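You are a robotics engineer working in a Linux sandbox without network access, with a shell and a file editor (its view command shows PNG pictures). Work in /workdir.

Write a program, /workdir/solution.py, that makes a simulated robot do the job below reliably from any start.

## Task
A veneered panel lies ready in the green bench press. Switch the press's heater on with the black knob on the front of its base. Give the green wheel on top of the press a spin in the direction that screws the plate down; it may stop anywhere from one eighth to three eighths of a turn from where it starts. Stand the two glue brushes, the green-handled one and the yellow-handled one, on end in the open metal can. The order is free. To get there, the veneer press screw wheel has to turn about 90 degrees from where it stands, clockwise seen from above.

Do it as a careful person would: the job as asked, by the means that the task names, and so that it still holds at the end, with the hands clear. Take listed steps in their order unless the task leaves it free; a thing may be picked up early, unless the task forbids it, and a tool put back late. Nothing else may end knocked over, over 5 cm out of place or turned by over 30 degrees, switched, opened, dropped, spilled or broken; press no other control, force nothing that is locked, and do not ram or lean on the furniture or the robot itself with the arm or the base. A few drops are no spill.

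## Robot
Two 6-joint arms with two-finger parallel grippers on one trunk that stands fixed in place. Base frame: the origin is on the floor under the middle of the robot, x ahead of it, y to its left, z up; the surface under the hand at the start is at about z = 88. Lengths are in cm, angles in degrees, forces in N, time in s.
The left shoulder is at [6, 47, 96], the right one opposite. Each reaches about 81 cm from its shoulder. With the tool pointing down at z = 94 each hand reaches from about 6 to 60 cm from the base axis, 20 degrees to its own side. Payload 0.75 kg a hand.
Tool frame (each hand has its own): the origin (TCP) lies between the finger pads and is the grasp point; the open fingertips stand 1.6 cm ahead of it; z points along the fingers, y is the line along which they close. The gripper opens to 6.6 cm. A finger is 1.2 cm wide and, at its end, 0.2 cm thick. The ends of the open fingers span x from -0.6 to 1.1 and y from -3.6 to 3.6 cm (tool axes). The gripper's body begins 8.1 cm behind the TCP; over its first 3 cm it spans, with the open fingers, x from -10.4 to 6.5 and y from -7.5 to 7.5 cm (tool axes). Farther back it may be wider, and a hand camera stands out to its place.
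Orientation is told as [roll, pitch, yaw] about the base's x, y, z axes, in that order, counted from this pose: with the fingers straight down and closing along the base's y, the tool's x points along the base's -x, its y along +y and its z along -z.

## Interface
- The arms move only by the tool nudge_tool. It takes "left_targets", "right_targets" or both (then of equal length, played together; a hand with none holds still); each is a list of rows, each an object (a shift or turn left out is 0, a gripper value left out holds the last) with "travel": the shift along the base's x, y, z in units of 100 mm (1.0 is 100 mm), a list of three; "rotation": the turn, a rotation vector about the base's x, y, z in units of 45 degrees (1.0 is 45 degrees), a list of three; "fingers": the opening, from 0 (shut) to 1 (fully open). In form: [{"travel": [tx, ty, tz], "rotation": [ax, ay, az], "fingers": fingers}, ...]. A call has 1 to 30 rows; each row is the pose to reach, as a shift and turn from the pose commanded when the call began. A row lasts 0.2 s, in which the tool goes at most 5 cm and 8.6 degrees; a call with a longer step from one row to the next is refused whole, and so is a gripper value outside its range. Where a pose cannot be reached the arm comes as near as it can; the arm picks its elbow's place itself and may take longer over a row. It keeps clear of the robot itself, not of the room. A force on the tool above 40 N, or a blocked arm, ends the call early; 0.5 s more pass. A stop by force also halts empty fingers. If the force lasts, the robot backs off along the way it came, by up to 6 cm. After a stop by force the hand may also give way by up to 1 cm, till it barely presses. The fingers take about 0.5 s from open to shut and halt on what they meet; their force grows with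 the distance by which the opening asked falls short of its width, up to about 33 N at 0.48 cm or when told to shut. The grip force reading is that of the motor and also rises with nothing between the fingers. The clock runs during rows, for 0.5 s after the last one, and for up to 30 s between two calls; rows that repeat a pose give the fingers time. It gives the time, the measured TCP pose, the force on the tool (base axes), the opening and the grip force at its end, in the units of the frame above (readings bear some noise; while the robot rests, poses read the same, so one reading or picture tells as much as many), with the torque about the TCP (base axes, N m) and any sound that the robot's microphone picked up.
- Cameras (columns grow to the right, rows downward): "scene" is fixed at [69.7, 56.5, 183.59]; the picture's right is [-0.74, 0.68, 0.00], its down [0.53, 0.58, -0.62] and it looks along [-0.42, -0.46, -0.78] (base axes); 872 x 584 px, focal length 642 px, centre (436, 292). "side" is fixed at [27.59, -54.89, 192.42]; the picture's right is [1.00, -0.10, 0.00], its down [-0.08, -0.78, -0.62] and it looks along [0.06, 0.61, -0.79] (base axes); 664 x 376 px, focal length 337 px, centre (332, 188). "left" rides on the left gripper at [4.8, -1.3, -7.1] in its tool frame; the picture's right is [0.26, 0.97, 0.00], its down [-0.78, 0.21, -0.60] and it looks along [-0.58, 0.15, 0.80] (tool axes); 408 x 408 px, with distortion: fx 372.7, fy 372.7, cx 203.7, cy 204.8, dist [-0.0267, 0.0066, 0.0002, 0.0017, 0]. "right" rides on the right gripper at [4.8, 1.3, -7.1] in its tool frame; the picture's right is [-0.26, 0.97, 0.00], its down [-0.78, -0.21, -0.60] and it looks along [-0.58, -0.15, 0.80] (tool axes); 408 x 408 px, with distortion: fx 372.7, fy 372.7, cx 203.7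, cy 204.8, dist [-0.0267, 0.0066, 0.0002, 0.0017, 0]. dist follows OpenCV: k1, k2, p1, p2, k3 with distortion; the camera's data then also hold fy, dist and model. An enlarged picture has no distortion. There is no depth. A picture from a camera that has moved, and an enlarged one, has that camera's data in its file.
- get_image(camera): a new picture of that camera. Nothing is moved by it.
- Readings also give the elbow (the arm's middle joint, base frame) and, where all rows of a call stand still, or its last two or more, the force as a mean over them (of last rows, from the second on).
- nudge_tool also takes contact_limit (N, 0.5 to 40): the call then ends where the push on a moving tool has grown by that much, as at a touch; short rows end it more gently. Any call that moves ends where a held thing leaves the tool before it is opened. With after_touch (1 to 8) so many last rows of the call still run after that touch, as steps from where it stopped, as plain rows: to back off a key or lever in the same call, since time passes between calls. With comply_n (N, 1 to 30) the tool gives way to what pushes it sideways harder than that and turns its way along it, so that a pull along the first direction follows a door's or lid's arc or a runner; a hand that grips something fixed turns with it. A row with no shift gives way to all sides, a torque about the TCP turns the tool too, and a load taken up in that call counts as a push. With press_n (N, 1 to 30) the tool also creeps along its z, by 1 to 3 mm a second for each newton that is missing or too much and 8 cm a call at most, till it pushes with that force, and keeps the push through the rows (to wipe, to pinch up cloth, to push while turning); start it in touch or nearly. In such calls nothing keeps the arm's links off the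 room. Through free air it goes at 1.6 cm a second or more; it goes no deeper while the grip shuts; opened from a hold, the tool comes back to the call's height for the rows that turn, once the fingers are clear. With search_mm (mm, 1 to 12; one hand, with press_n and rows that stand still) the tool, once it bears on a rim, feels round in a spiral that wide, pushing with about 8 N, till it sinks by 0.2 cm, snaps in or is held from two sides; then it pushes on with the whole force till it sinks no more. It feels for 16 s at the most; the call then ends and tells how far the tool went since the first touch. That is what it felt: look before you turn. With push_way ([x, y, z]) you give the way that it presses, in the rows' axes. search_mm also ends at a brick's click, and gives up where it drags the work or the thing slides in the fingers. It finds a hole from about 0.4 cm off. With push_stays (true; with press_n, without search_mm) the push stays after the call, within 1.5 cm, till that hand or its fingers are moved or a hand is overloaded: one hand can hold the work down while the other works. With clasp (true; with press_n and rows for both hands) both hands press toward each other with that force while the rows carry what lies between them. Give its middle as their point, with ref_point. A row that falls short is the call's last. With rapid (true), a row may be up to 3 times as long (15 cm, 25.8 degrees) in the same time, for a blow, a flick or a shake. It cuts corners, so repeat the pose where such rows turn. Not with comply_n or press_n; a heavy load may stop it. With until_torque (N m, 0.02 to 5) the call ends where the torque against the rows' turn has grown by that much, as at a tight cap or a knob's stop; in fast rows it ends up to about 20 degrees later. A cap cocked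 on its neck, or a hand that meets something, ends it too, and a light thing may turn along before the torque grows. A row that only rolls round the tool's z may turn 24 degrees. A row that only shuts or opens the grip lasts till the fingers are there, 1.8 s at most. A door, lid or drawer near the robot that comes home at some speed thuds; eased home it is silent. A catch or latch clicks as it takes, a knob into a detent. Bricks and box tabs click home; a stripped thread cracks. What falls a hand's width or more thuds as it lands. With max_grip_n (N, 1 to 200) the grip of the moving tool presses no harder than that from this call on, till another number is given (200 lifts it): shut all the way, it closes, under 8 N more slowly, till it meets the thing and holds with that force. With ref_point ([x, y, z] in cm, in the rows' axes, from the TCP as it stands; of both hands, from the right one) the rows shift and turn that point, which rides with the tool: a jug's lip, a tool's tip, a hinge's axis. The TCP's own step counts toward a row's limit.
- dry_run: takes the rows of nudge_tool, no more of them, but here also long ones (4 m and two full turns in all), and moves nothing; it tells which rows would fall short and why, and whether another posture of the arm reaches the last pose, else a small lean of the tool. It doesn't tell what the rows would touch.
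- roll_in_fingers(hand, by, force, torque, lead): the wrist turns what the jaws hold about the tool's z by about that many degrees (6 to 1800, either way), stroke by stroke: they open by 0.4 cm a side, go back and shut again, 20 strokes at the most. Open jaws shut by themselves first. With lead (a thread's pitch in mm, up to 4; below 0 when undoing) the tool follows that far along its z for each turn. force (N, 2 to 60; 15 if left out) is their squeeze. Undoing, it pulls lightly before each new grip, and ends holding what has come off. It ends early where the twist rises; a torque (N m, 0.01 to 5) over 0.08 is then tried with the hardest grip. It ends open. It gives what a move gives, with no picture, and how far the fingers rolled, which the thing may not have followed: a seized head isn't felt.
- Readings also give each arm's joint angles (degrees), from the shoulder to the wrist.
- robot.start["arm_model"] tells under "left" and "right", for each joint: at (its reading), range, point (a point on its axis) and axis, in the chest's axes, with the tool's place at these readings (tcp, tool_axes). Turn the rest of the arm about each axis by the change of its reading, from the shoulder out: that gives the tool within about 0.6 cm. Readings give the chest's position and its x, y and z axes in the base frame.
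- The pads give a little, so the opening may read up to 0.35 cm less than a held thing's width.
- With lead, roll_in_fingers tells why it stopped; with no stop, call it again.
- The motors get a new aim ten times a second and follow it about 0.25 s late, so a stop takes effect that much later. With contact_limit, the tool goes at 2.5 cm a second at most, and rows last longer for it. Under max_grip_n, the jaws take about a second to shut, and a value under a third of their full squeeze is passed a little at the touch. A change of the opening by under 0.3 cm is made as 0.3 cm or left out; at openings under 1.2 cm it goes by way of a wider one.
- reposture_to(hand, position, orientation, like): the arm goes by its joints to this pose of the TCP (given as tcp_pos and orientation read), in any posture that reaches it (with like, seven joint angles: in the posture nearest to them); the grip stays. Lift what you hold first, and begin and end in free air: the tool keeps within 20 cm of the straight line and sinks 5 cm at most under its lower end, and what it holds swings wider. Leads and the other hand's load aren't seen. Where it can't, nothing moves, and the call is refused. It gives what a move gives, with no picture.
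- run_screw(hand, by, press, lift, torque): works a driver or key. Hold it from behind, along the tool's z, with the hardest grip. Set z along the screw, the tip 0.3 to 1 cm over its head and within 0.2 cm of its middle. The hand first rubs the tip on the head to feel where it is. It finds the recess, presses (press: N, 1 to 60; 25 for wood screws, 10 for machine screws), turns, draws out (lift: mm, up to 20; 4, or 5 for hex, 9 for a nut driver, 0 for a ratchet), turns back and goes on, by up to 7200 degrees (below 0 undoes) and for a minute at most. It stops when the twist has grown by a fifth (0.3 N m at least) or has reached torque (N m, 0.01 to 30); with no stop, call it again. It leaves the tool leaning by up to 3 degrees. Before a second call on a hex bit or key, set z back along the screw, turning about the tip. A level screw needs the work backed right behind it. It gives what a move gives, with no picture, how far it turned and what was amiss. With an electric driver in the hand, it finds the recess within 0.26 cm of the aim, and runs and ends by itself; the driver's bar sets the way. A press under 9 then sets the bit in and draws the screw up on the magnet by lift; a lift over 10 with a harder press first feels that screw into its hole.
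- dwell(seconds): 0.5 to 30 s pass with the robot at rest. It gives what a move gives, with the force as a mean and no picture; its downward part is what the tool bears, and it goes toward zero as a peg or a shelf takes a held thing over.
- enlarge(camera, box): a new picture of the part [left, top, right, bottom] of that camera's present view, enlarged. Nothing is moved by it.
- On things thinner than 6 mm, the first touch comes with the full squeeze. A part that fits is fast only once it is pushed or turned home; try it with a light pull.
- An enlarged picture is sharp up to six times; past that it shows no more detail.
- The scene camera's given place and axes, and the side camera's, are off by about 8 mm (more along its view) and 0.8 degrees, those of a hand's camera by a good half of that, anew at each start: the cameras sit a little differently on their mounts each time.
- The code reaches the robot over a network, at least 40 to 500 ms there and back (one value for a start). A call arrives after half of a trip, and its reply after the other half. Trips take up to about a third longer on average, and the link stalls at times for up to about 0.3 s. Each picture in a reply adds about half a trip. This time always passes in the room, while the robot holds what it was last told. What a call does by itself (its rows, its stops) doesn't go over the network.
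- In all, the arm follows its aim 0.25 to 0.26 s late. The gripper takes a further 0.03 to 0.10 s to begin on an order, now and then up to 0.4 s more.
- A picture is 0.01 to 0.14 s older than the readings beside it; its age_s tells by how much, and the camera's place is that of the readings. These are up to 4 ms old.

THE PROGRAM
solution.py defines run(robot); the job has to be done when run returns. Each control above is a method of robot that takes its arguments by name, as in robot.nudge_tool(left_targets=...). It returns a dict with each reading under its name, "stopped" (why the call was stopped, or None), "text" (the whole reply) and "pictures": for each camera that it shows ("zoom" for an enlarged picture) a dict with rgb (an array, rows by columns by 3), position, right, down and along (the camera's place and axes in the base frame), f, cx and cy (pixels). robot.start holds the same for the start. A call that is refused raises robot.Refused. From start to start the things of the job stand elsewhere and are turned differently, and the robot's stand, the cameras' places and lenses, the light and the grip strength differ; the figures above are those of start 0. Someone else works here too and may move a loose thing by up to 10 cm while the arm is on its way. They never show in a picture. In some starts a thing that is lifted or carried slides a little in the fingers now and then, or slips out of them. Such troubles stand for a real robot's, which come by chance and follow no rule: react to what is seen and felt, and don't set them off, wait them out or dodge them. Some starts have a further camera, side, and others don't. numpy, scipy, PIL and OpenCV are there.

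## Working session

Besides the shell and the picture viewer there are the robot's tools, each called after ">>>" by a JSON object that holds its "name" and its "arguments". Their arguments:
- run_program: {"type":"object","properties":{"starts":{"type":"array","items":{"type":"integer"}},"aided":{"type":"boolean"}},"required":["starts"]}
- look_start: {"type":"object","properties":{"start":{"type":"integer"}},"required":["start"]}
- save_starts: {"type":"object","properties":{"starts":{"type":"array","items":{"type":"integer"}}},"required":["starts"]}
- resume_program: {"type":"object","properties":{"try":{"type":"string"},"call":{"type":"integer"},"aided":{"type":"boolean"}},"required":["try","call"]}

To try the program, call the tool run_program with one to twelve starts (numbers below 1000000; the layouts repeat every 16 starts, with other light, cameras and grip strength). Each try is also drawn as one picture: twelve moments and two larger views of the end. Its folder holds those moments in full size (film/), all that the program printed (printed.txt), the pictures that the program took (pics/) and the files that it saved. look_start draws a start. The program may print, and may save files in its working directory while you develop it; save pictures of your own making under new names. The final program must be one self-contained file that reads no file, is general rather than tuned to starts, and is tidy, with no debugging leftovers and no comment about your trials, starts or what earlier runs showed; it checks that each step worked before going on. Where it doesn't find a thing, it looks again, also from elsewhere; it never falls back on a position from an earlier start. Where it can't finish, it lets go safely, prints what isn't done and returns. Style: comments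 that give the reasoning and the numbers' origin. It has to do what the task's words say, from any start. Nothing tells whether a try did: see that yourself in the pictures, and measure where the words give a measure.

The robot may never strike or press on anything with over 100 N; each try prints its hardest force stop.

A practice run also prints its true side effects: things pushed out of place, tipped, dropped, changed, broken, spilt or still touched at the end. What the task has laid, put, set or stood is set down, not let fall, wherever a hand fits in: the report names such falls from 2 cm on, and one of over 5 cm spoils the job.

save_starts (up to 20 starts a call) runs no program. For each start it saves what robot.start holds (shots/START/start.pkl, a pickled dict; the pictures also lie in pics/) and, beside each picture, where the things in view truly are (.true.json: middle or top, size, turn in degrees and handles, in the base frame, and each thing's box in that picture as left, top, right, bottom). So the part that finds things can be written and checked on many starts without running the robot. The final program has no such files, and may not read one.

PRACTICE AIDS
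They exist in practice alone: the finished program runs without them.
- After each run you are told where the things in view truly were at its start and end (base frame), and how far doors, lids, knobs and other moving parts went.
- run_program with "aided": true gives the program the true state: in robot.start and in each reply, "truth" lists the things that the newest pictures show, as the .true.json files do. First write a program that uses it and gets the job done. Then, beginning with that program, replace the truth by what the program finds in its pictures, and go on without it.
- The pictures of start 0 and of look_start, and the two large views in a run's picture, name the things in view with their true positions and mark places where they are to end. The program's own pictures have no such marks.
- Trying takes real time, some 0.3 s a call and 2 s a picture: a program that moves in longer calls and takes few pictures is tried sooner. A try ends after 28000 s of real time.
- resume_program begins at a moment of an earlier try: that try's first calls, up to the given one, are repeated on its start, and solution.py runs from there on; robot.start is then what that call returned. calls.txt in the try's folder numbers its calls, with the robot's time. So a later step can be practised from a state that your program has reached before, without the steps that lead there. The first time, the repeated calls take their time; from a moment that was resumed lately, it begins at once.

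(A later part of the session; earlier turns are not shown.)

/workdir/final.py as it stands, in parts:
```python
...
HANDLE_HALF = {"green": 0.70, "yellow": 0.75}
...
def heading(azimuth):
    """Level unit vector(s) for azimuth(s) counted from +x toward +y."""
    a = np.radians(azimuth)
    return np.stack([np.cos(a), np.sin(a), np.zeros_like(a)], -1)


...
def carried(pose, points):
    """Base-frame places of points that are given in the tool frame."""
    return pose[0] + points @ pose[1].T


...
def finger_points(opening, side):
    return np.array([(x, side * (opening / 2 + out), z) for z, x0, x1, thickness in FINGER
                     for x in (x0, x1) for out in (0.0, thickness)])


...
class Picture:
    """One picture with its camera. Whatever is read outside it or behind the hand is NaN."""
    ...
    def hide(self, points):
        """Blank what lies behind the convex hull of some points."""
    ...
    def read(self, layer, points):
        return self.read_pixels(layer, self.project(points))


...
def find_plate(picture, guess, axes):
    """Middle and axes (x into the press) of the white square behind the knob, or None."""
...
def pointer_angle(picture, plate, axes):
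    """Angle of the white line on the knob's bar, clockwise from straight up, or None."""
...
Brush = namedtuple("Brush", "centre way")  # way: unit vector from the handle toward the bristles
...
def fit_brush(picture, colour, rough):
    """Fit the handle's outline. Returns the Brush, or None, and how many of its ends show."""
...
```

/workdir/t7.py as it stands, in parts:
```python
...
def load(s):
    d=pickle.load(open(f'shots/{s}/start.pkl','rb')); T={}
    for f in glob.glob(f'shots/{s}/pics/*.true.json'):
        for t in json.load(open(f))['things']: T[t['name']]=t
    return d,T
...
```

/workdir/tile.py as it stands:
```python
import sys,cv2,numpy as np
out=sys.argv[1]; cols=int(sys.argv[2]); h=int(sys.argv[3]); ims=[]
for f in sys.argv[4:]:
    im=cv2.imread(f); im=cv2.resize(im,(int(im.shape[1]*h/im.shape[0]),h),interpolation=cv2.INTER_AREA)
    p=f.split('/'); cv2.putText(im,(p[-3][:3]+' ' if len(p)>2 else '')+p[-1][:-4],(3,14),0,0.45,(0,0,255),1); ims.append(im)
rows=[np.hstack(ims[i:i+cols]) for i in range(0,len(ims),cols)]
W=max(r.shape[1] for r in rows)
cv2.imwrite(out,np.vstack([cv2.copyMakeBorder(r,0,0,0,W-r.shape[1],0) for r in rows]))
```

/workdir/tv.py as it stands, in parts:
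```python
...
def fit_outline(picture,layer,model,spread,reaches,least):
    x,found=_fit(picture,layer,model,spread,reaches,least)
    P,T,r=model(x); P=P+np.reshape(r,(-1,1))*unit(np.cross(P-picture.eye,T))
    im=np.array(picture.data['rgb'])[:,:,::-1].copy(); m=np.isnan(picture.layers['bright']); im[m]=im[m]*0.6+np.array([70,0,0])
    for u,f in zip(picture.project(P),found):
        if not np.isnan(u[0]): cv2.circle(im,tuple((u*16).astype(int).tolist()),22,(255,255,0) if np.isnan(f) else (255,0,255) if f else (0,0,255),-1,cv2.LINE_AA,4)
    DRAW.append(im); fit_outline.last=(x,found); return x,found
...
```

```bash
cd /workdir && cut -c1-200 runs/014_start0/trace.txt | sed 's/Brush(centre=//; s/way=//'
```

```text
  camera_shift -> [-0.62 -0.33 1.1 ]
  camera_shift -> [ 0.14 -0.21 0.66]
#1 pic scene [('g' [33.9 -11.6 88.6] 105.0 0) ('b' [45.0 -8.0 93.5] 0.0 0) ('h' [35.7 -27.2 88.6] 7.0 0)]
#2 pic side 
  spot_things -> (([ 63.05, 23.1 , 122.3 ]), ([45. , -7.4, 99. ]))
#3 travel l t2 n1 p [ 30.03 46.98 115.84] F [1 0 1] w 6.59 q [ 0 -19 91  0 109  0] 
#4 travel r t2 n1 p [ 30.02 -47.01 115.81] F [ 1 -2 0] w 6.59 q [ 0 -19 91  0 109  0] 
#5 pic scene 
#6 pic side 
  spot_things -> (([ 63.05, 23.1 , 122.3 ]), ([45. , -7.4, 99. ]))
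  spot_brush green -> (([33.39, -9.25, 88.6 ]), -76, 0.61)
  spot_brush green -> (([ 34.59, -12.55, 88.6 ]), -76, 0.65)
#7 travel r t8 n10 p [ 23.39 -20.47 113.61] F [ -7 -11 -9] w 6.59 q [ 57 -6 82  0 104  7] 
#8 pic right 
  camera_shift -> [ 0.14 -0.22 0.64]
  spot_brush green -> (([ 35.57, -13.41, 88.6 ]), -76, 0.68)
  fit_brush green -> (([ 35.89, -13.07, 88.11]), ([ 0.23, -0.97, 0.06])), np.int64(2))| x [-0.92 3.2  0.02] on 38/38
  find_can -> [46.58 -9.29 99. ]| x [-3.27 -2.1 ] on 72/72
  spot_brush yellow -> (([ 37.54, -28.48, 88.6 ]), -176, 0.65)
  plan_grip green -> Grip(sign=-1, length=14.5, tilt=30, lean=0, slope=np.float64(1.1035540501027943))
#9 travel r t12 n10 p [ 40.07 -30.9 104.87] F [2 0 7] w 6.59 q [ 10  2 94 30 86 -96] 
#10 pic right 
  camera_shift -> [ 0.14 -0.21 0.66]
  spot_brush green -> (([ 34.17, -14.82, 88.6 ]), -76, 0.42)
  fit_brush green -> (([ 33.95, -14.24, 88.4 ]), ([ 0.25, -0.96, 0.09])), np.int64(2))| x [0.66 5.19 0.01] on 38/38
#11 pick_brush r t14 n6 p [ 36.61 -24.31 96.87] F [ 3 -1 7] w 5.00 q [ 21  4 109 33 67 -96] 
#12 pic right 
  fit_brush green -> (([ 33.68, -13.61, 88.2 ]), ([ 0.26, -0.96, 0.08])), np.int64(2))| x [0.41 4.77 0. ] on 38/38
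#13 pick_brush r t16 n4 p [ 34.94 -18.34 91.99] F [-1 -2 6] w 5.00 q [ 31 10 111 35 56 -94] 
#14 pic right 
  fit_brush green -> (([ 33.61, -13.09, 88.18]), ([ 0.26, -0.96, 0.07])), np.int64(2))| x [0.22 4.25 0.01] on 38/38
#15 settle r t17 n2 p [ 34.61 -18.02 91.36] F [-10 -9  1] w 5.00 q [ 32 11 111 35 56 -93] 
#16 settle r t18 n2 p [ 34.84 -17.87 91.58] F [-11 -8  0] w 5.00 q [ 32 11 110 35 56 -93] 
#17 feel_down r t19 n12 p [ 35.06 -17.85 90.99] F [-4 -3 -5] w 5.00 q [ 32 11 111 36 55 -94] {'contact_limit': 6} STOP stopped in row 4 (right hand): the force on the tool changed by as much as was as
#18 set_fingers r t20 n3 p [ 34.94 -17.86 91.06] F [-9 -6 -4] w 0.00 q [ 32 11 110 36 55 -93] 
#19 pic right 
#20 set_fingers r t23 n3 p [ 34.95 -17.85 91.07] F [-3 -2 0] w 5.03 q [ 32 11 110 36 55 -93] 
#21 pick_brush r t25 n7 p [ 38.89 -30.88 103.88] F [ 1 1 -8] w 5.03 q [ 10  2 97 31 86 -98] 
#22 travel r t28 n11 p [ 24.81 -19.96 113.82] F [ 1 0 -8] w 6.59 q [ 56 -2 78 -2 107  5] 
#23 pic right 
  spot_brush green -> (([ 35.37, -13.32, 88.6 ]), -76, 0.67)
  fit_brush green -> (([ 35.81, -13.05, 88.2 ]), ([ 0.22, -0.97, 0.06])), np.int64(2))| x [-1.06 3.32 0.02] on 38/38
  find_can -> [46.55 -9.23 99. ]| x [-3.18 -2.31] on 72/72
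  spot_brush yellow -> (([ 37.35, -28.4 , 88.6 ]), -176, 0.53)
  plan_grip green -> Grip(sign=-1, length=14.5, tilt=30, lean=0, slope=np.float64(1.1035540501027943))
#24 travel r t32 n11 p [ 39.65 -31.71 106.01] F [2 0 7] w 6.59 q [ 8  1 94 32 88 -96] 
#25 pic right 
  spot_brush green -> (([ 34.09, -15.1 , 88.6 ]), -76, 0.42)
  fit_brush green -> (([ 33.86, -14.25, 88.36]), ([ 0.25, -0.96, 0.09])), np.int64(2))| x [0.5 5.1 0. ] on 38/38
#26 pick_brush r t34 n7 p [ 36.61 -24.09 96.91] F [3 0 7] w 5.00 q [ 22  4 108 33 67 -96] 
#27 pic right 
  fit_brush green -> (([ 33.69, -13.61, 88.22]), ([ 0.26, -0.96, 0.08])), np.int64(2))| x [0.58 4.86 0. ] on 38/38
#28 pick_brush r t35 n4 p [ 34.9 -18.48 92.3 ] F [2 1 7] w 5.00 q [ 31  9 111 36 56 -94] 
#29 pic right 
  fit_brush green -> (([ 33.62, -13.1 , 88.2 ]), ([ 0.26, -0.96, 0.07])), np.int64(2))| x [0.18 4.28 0.01] on 38/38
#30 settle r t36 n2 p [ 34.71 -18.04 91.34] F [-7 -5 2] w 5.00 q [ 32 11 111 36 55 -93] 
#31 feel_down r t38 n12 p [ 34.78 -18.  90.52] F [-2 -3 -4] w 5.00 q [ 32 12 111 36 54 -94] {'contact_limit': 6} STOP stopped in row 4 (right hand): the force on the tool changed by as much as was ask
#32 set_fingers r t39 n3 p [ 34.64 -18.03 90.57] F [-7 -5 -4] w 0.00 q [ 32 12 111 36 55 -93] 
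#33 pic right 
#34 set_fingers r t41 n3 p [ 34.64 -17.98 90.6 ] F [-2 0 0] w 5.00 q [ 32 12 111 36 55 -94] 
#35 pick_brush r t43 n7 p [ 38.81 -30.91 103.72] F [ 1 1 -9] w 5.00 q [ 10  2 98 30 86 -98] 
#36 travel r t46 n11 p [ 24.92 -19.96 114.04] F [ 1 -1 -10] w 6.59 q [ 56 -2 77 -2 108  5] 
#37 pic right 
  spot_brush green -> (([ 35.59, -13.3 , 88.6 ]), -76, 0.66)
  fit_brush green -> (([ 35.85, -13.03, 88.15]), ([ 0.22, -0.97, 0.06])), np.int64(2))| x [-1.07 3.3  0.02] on 38/38
  find_can -> [46.59 -9.23 98.97]| x [-3.15 -2.28] on 72/72
  spot_brush yellow -> (([ 37.56, -28.37, 88.6 ]), -176, 0.53)
  plan_grip green -> Grip(sign=-1, length=14.5, tilt=30, lean=0, slope=np.float64(1.1035540501027943))
#38 travel r t50 n11 p [ 39.69 -31.73 105.87] F [3 0 7] w 6.59 q [ 8  1 94 32 88 -97] 
#39 pic right 
  spot_brush green -> (([ 34.13, -15.09, 88.6 ]), -76, 0.42)
  fit_brush green -> (([ 33.84, -14.31, 88.38]), ([ 0.25, -0.96, 0.09])), np.int64(2))| x [0.54 5.15 0. ] on 38/38
#40 pick_brush r t52 n7 p [ 36.31 -24.25 96.85] F [2 0 7] w 5.00 q [ 22  3 110 33 67 -96] 
#41 pic right 
  fit_brush green -> (([ 33.69, -13.62, 88.22]), ([ 0.26, -0.96, 0.08])), np.int64(2))| x [0.46 4.77 0. ] on 38/38
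#42 pick_brush r t53 n4 p [ 34.81 -18.5  92.11] F [-1 -3 5] w 5.00 q [ 31 10 111 35 56 -93] 
#43 pic right 
  fit_brush green -> (([ 33.61, -13.1 , 88.19]), ([ 0.26, -0.96, 0.07])), np.int64(2))| x [0.23 4.25 0. ] on 38/38
#44 settle r t54 n2 p [ 34.71 -18.09 91.4 ] F [-9 -8 2] w 5.00 q [ 32 10 111 35 56 -93] 
#45 feel_down r t56 n12 p [ 34.97 -17.91 90.07] F [-5 -2 -4] w 5.00 q [ 32 12 111 36 54 -94] {'contact_limit': 6} STOP stopped in row 6 (right hand): the force on the tool changed by as much as was as
#46 set_fingers r t58 n3 p [ 34.83 -17.94 90.14] F [-2 -1 0] w 1.52 q [ 32 12 111 36 54 -94] 
#47 pic right [('g' [33.7 -11.6 88.7] 104.0 0) ('b' [45.0 -8.0 93.5] 0.0 0) ('h' [35.7 -27.2 88.6] 7.0 0)]
#48 pick_brush r t61 n12 p [ 38.82 -30.91 104.03] F [ 0  1 -10] w 1.52 q [ 10  2 97 30 86 -98] 
#49 travel r t66 n21 p [ 30.23 -9.22 118.16] F [2 2 5] w 1.52 q [ 79  1  85 -57  76 -116] 
#50 pic right [('g' [32.5 -10.2 111.2] -80.0 89) ('b' [45.0 -8.0 93.5] 0.0 0) ('h' [35.7 -27.2 88.6] 7.0 0)]
  find_can -> [46.24 -7.86 99.65]| x [ 1.32 -0.94] on 21/21
#51 stand_brush r t68 n5 p [ 44.22 -5.2 115.79] F [-10 -18 -10] w 1.52 q [ 63  20  64 -54  66 -126] 
#52 stand_brush r t70 n9 p [ 44.76 -3.95 106.57] F [2 3 6] w 1.52 q [ 63  23  77 -61  57 -108] 
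#53 feel_down r t72 n18 p [ 44.87 -3.68 105. ] F [ 0 -3 -2] w 1.52 q [ 63  24  79 -65  55 -104] {'contact_limit': 6} STOP stopped in row 10 (right hand): the force on the tool changed by as much as wa
#54 pic right [('g' [47.3 -4.9 98.2] -76.0 91) ('b' [45.0 -8.0 93.5] 0.0 0) ('h' [35.7 -27.2 88.6] 7.0 0)]
#55 set_fingers r t74 n3 p [ 44.77 -3.65 104.83] F [-2 -5 -4] w 2.63 q [ 63  24  79 -64  55 -104] 
#56 pic right [('g' [47.3 -4.4 98.1] -79.0 90) ('b' [45.0 -8.0 93.5] 0.0 0) ('h' [35.7 -27.2 88.6] 7.0 0)]
#57 set_fingers r t76 n3 p [ 44.79 -3.66 104.85] F [-2 -2 -1] w 5.00 q [ 63  24  79 -64  55 -104] 
#58 stand_brush r t77 n6 p [ 30.1  -7.3 116.01] F [ 0 -1 -8] w 5.00 q [ 80  6  83 -60  78 -111] 
#59 set_fingers r t79 n3 p [ 29.95 -7.3 116.09] F [ 2 7 -3] w 6.59 q [ 80  6  83 -60  79 -111] 
#60 pic right [('g' [43.9 -5.3 96.5] -34.0 127) ('b' [45.0 -8.0 93.5] 0.0 0) ('h' [35.7 -27.2 88.6] 7.0 0)]
#61 travel r t85 n26 p [ 25.02 -31.98 114.99] F [9 9 9] w 6.59 q [ 39 -18 92 -1 109 10] 
#62 pic right 
  spot_brush yellow -> (([ 37.22, -29. , 88.6 ]), -176, 0.62)
  fit_brush yellow -> (([ 36.27, -29.35, 90.06]), ([-0.99, -0.09, 0.04])), np.int64(2))| x [1.28 2.34 0.02] on 38/38
  find_can -> [46.34 -9.78 98.27]| x [-3.74 -0.63] on 45/45
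  plan_grip yellow -> Grip(sign=-1, length=14.5, tilt=30, lean=0, slope=np.float64(1.1035540501027943))
#63 travel r t88 n7 p [ 17.01 -31.32 106.71] F [2 9 7] w 6.59 q [ 86 -41 128 -30 88 81] 
#64 pic right 
  spot_brush yellow -> (([ 40.13, -26.97, 88.6 ]), -176, 0.34)
  fit_brush yellow -> (([ 34.93, -27.93, 91.98]), ([-1. , -0.1 , -0.01])), np.int64(2))| x [ 1.55 -0.54 0.01] on 38/38
#65 pick_brush r t90 n6 p [ 24.97 -29.1 100.46] F [-2 1 7] w 5.00 q [ 62 -31 135 -29 61 68] 
#66 pic right 
  fit_brush yellow -> (([ 34.87, -27.69, 90.7 ]), ([-0.99, -0.11, 0.01])), np.int64(2))| x [0.64 0.65 0. ] on 37/38
#67 pick_brush r t91 n4 p [ 29.9 -28.06 94.29] F [-1 2 7] w 5.00 q [ 52 -18 137 -31 43 65] 
#68 pic right 
  fit_brush yellow -> (([ 35.41, -27.27, 89.4 ]), ([-0.99, -0.12, -0.01])), np.int64(2))| x [ 0.88 -0.36 0.01] on 38/38
#69 settle r t93 n3 p [ 30.38 -28.01 92.39] F [-1 3 8] w 5.00 q [ 51 -15 139 -33 38 66] 
#70 feel_down r t95 n12 p [ 30.45 -28.06 89.96] F [ 0 1 -1] w 5.00 q [ 51 -11 141 -38 34 72] {'contact_limit': 6} STOP stopped in row 10 (right hand): the force on the tool changed by as much as was a
#71 set_fingers r t96 n3 p [ 30.4 -28.15 89.94] F [3 2 0] w 1.70 q [ 50 -11 141 -38 34 72] 
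#72 pic right [('g' [43.9 -5.3 96.5] -34.0 127) ('b' [45.0 -8.0 93.5] 0.0 0) ('h' [35.8 -27.5 88.6] 8.0 0)]
#73 pick_brush r t100 n12 p [ 16.77 -29.5 104.95] F [ 2  2 -10] w 1.70 q [ 87 -37 129 -30 84 82] 
#74 travel r t105 n23 p [ 45.01 -26.15 116.7 ] F [-14  1 -9] w 1.70 q [ 6  0 88 57 76 113] 
#75 pic right [('g' [43.9 -5.3 96.5] -34.0 127) ('b' [45.0 -8.0 93.5] 0.0 0) ('h' [44.8 -25.2 112.0] 167.0 90)]
  find_can -> None| x [-5.47 -1.52] on 13/26
#76 travel r t106 n1 p [ 45.13 -26.11 116.91] F [-8 1 -3] w 1.70 q [ 6  1 88 59 77 111] 
#77 pic right [('g' [43.9 -5.3 96.5] -34.0 127) ('b' [45.0 -8.0 93.5] 0.0 0) ('h' [44.9 -25.0 112.3] 156.0 91)]
  find_can -> None| x [-6.61 1.27] on 19/38
#78 travel r t107 n1 p [ 45.09 -26.12 116.74] F [3 0 7] w 1.70 q [ 6  1 88 60 77 110] 
#79 pic right [('g' [43.9 -5.3 96.5] -34.0 127) ('b' [45.0 -8.0 93.5] 0.0 0) ('h' [44.9 -25.0 112.1] 155.0 92)]
  find_can -> None| x [-6.93 0.05] on 17/36
#80 travel r t108 n1 p [ 45.04 -26.13 116.43] F [4 0 7] w 1.70 q [ 6  1 88 60 77 110] 
#81 pic right [('g' [43.9 -5.3 96.5] -34.0 127) ('b' [45.0 -8.0 93.5] 0.0 0) ('h' [44.9 -25.0 111.8] 156.0 91)]
  find_can -> None| x [-6.51 -0.52] on 16/34
#82 travel r t112 n20 p [ 30.58 -46.89 115.56] F [12 1 9] w 1.70 q [ 0 -17 90  0 110  0] 
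```

View /workdir/runs/014_start0/film.png

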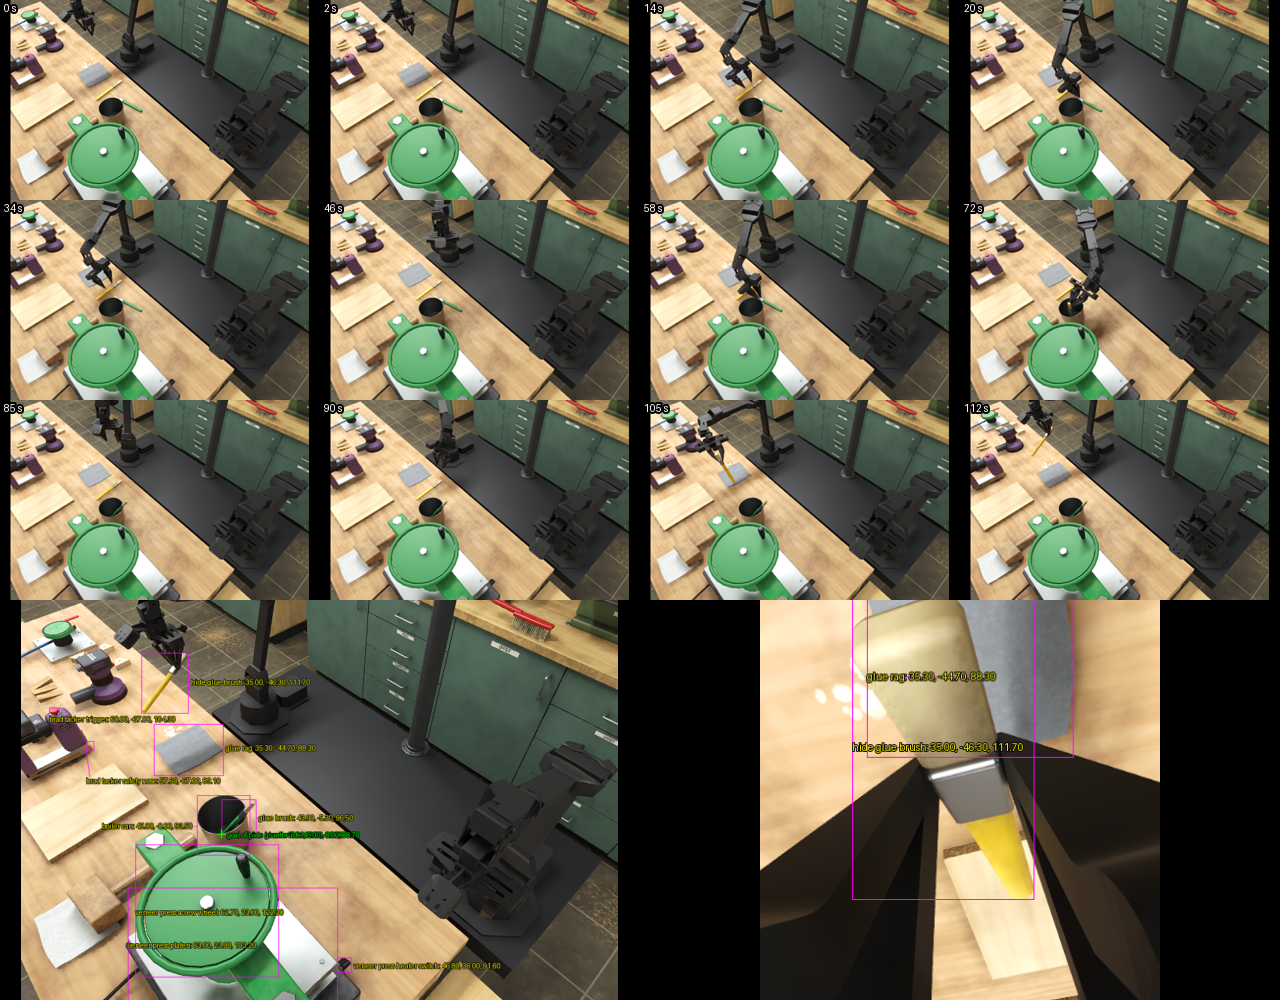

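```bash
cd /workdir/runs/014_start0 && ls pics | grep png | tr '\n' ' '; python3 ../../tile.py ../../my/t.png 4 330 fit043.jpg pics/$(ls pics | grep 'right.png' | sed -n 15p) fit050.jpg pics/$(ls pics | grep 'right.png' | sed -n 17p) pics/$(ls pics | grep 'right.png' | sed -n 19p) fit068.jpg fit075.jpg fit081.jpg
```

```text
000_left.png 000_right.png 000_scene.png 000_side.png 001_scene.png 002_side.png 005_scene.png 006_side.png 009_right.png 011_right.png 014_right.png 016_right.png 022_right.png 027_right.png 029_right.png 032_right.png 034_right.png 039_right.png 044_right.png 046_right.png 049_right.png 051_right.png 056_right.png 060_right.png 065_right.png 067_right.png 072_right.png 075_right.png 077_right.png 080_right.png 082_right.png 087_right.png 091_right.png 093_right.png 095_right.png 097_right.png 
```

View /workdir/my/t.png

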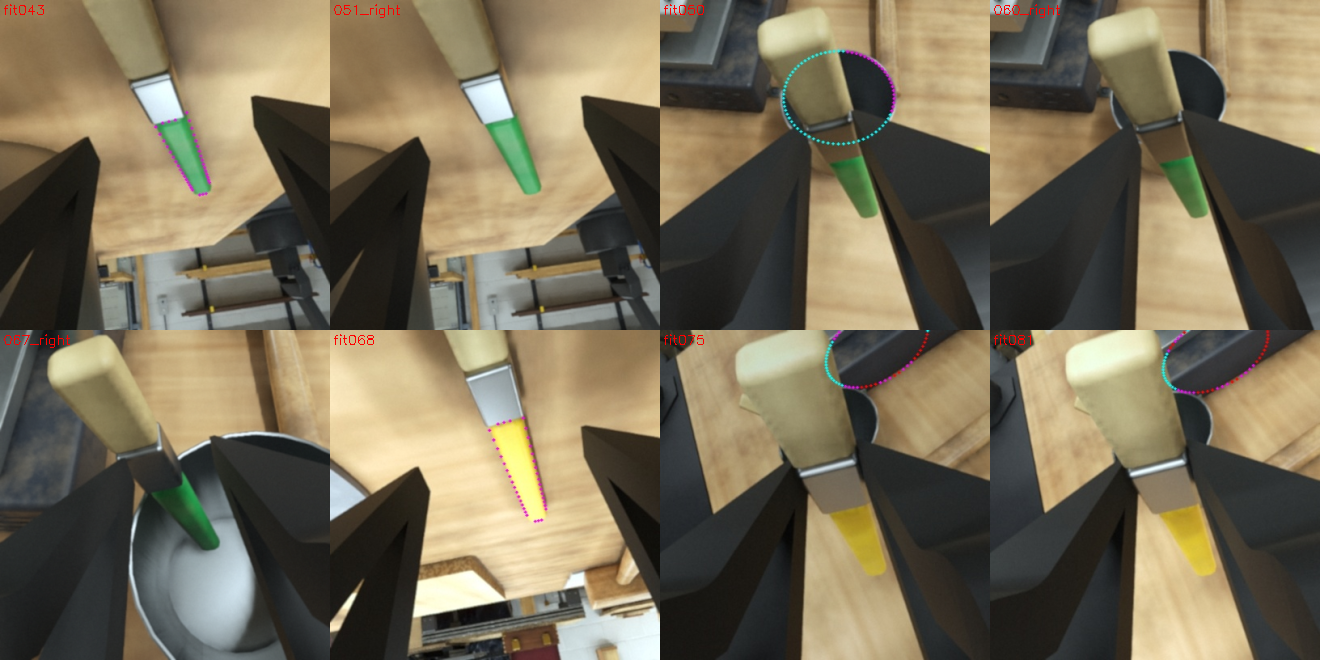

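```bash
cd /workdir && cat > t9.py <<'EOF'
exec(open('tv.py').read())
exec(open('src/c_arm.py').read())
def pic(e):
    p=Picture(e['data'],e['pose'][1]@e['shift'])
    for pts in (finger_points(e['w'],1),finger_points(e['w'],-1),e['load']):
        if len(pts): p.hide(carried(e['pose'],pts))
    return p
def logs(d): return pickle.load(open(f'runs/{d}/log.pkl','rb'))
if __name__=='__main__':
  L=logs('014_start0')
  for h in (0.75,0.79,0.83,0.87):
    HANDLE_HALF['yellow']=h; o=''
    for e in L:
        if e['n'] in (62,64,66,68):
            b,ends=fit_brush(pic(e),'yellow',Brush(np.array([35.4,-27.7,89]),heading(187)) if e['n']>62 else Brush(np.array([37.2,-29,88.6]),heading(184)))
            o+=str(b.centre)+' %.3f '%fit_outline.last[0][5]
    print(h,o)
  # bench edge
  import meas
  for s in (0,2,5,15):
    c=meas.cam(f'shots/{s}/pics/000_scene') if False else None
  c=meas.cam('start0/pics/000_scene')
  for u in ((280,165),(650,495),(60,8),(490,583)):
    r=meas.ray(c,u); print(c['position']+r*(88-c['position'][2])/r[2])
EOF
python3 t9.py
cat > t10.py <<'EOF'
exec(open('t9.py').read().split("if __name__")[0])
for kf in (2.45,2.2,2.0,2.7):
  KNOB_FRONT=kf
  for d in ('013_start2','013_start15','013_start5'):
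    o=[]
    for e in logs(d):
        if e['by']=='see_knob':
            p=pic(e); K=np.array(e['truth']['veneer press heater switch']['pivot']); s=find_plate(p,K,np.eye(3)); o.append(round(pointer_angle(p,*s) or 0))
    print(kf,o)
EOF
python3 t10.py
```

```text
0.75 [ 36.27 -29.35  90.07] 0.016 [ 34.58 -27.97  92.23] 0.011 [ 35.07 -27.68  90.54] 0.009 [ 35.45 -27.27  89.37] 0.015 
0.79 [ 36.61 -29.26  89.35] 0.008 [ 35.62 -27.85  91.5 ] 0.006 [ 35.88 -27.63  89.94] 0.004 [ 36.03 -27.24  88.99] 0.009 
0.83 [ 36.95 -29.18  88.64] -0.001 [ 36.64 -27.73  90.78] 0.001 [ 36.68 -27.58  89.33] -0.000 [ 36.63 -27.22  88.61] 0.004 
0.87 [ 37.27 -29.1   87.97] -0.010 [ 37.65 -27.62  90.07] -0.003 [ 37.48 -27.53  88.73] -0.005 [ 37.24 -27.2   88.21] -0.002 
[ 19.33 -50.34  88.  ]
[20.95 51.55 88.  ]
[  27.34 -152.73   88.  ]
[47.85 43.89 88.  ]
2.45 [-53, -53, -52, -51, -49, -49, 50]
2.45 [-54, -53, -54, -53, -53, -53, -53, -53, -50, 50]
2.45 [-53, -51, -51, -50, -48, -49, -49, -48, 48]
2.2 [-64, -62, -59, -58, -51, -53, 54]
2.2 [-64, -60, -63, -61, -62, -62, -63, -63, -54, 54]
2.2 [-61, -58, -58, -55, -50, -53, -53, -51, 52]
2.0 [-69, -67, -66, -65, -53, -57, 58]
2.0 [-69, -66, -69, -68, -68, -68, -68, -68, -59, 58]
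2.0 [-67, -63, -65, -60, -53, -57, -56, -53, 55]
2.7 [-45, -44, -45, -44, -46, -45, 46]
2.7 [-46, -45, -45, -46, -46, -46, -46, -46, -46, 45]
2.7 [-45, -44, -45, -45, -46, -46, -46, -45, 45]
```

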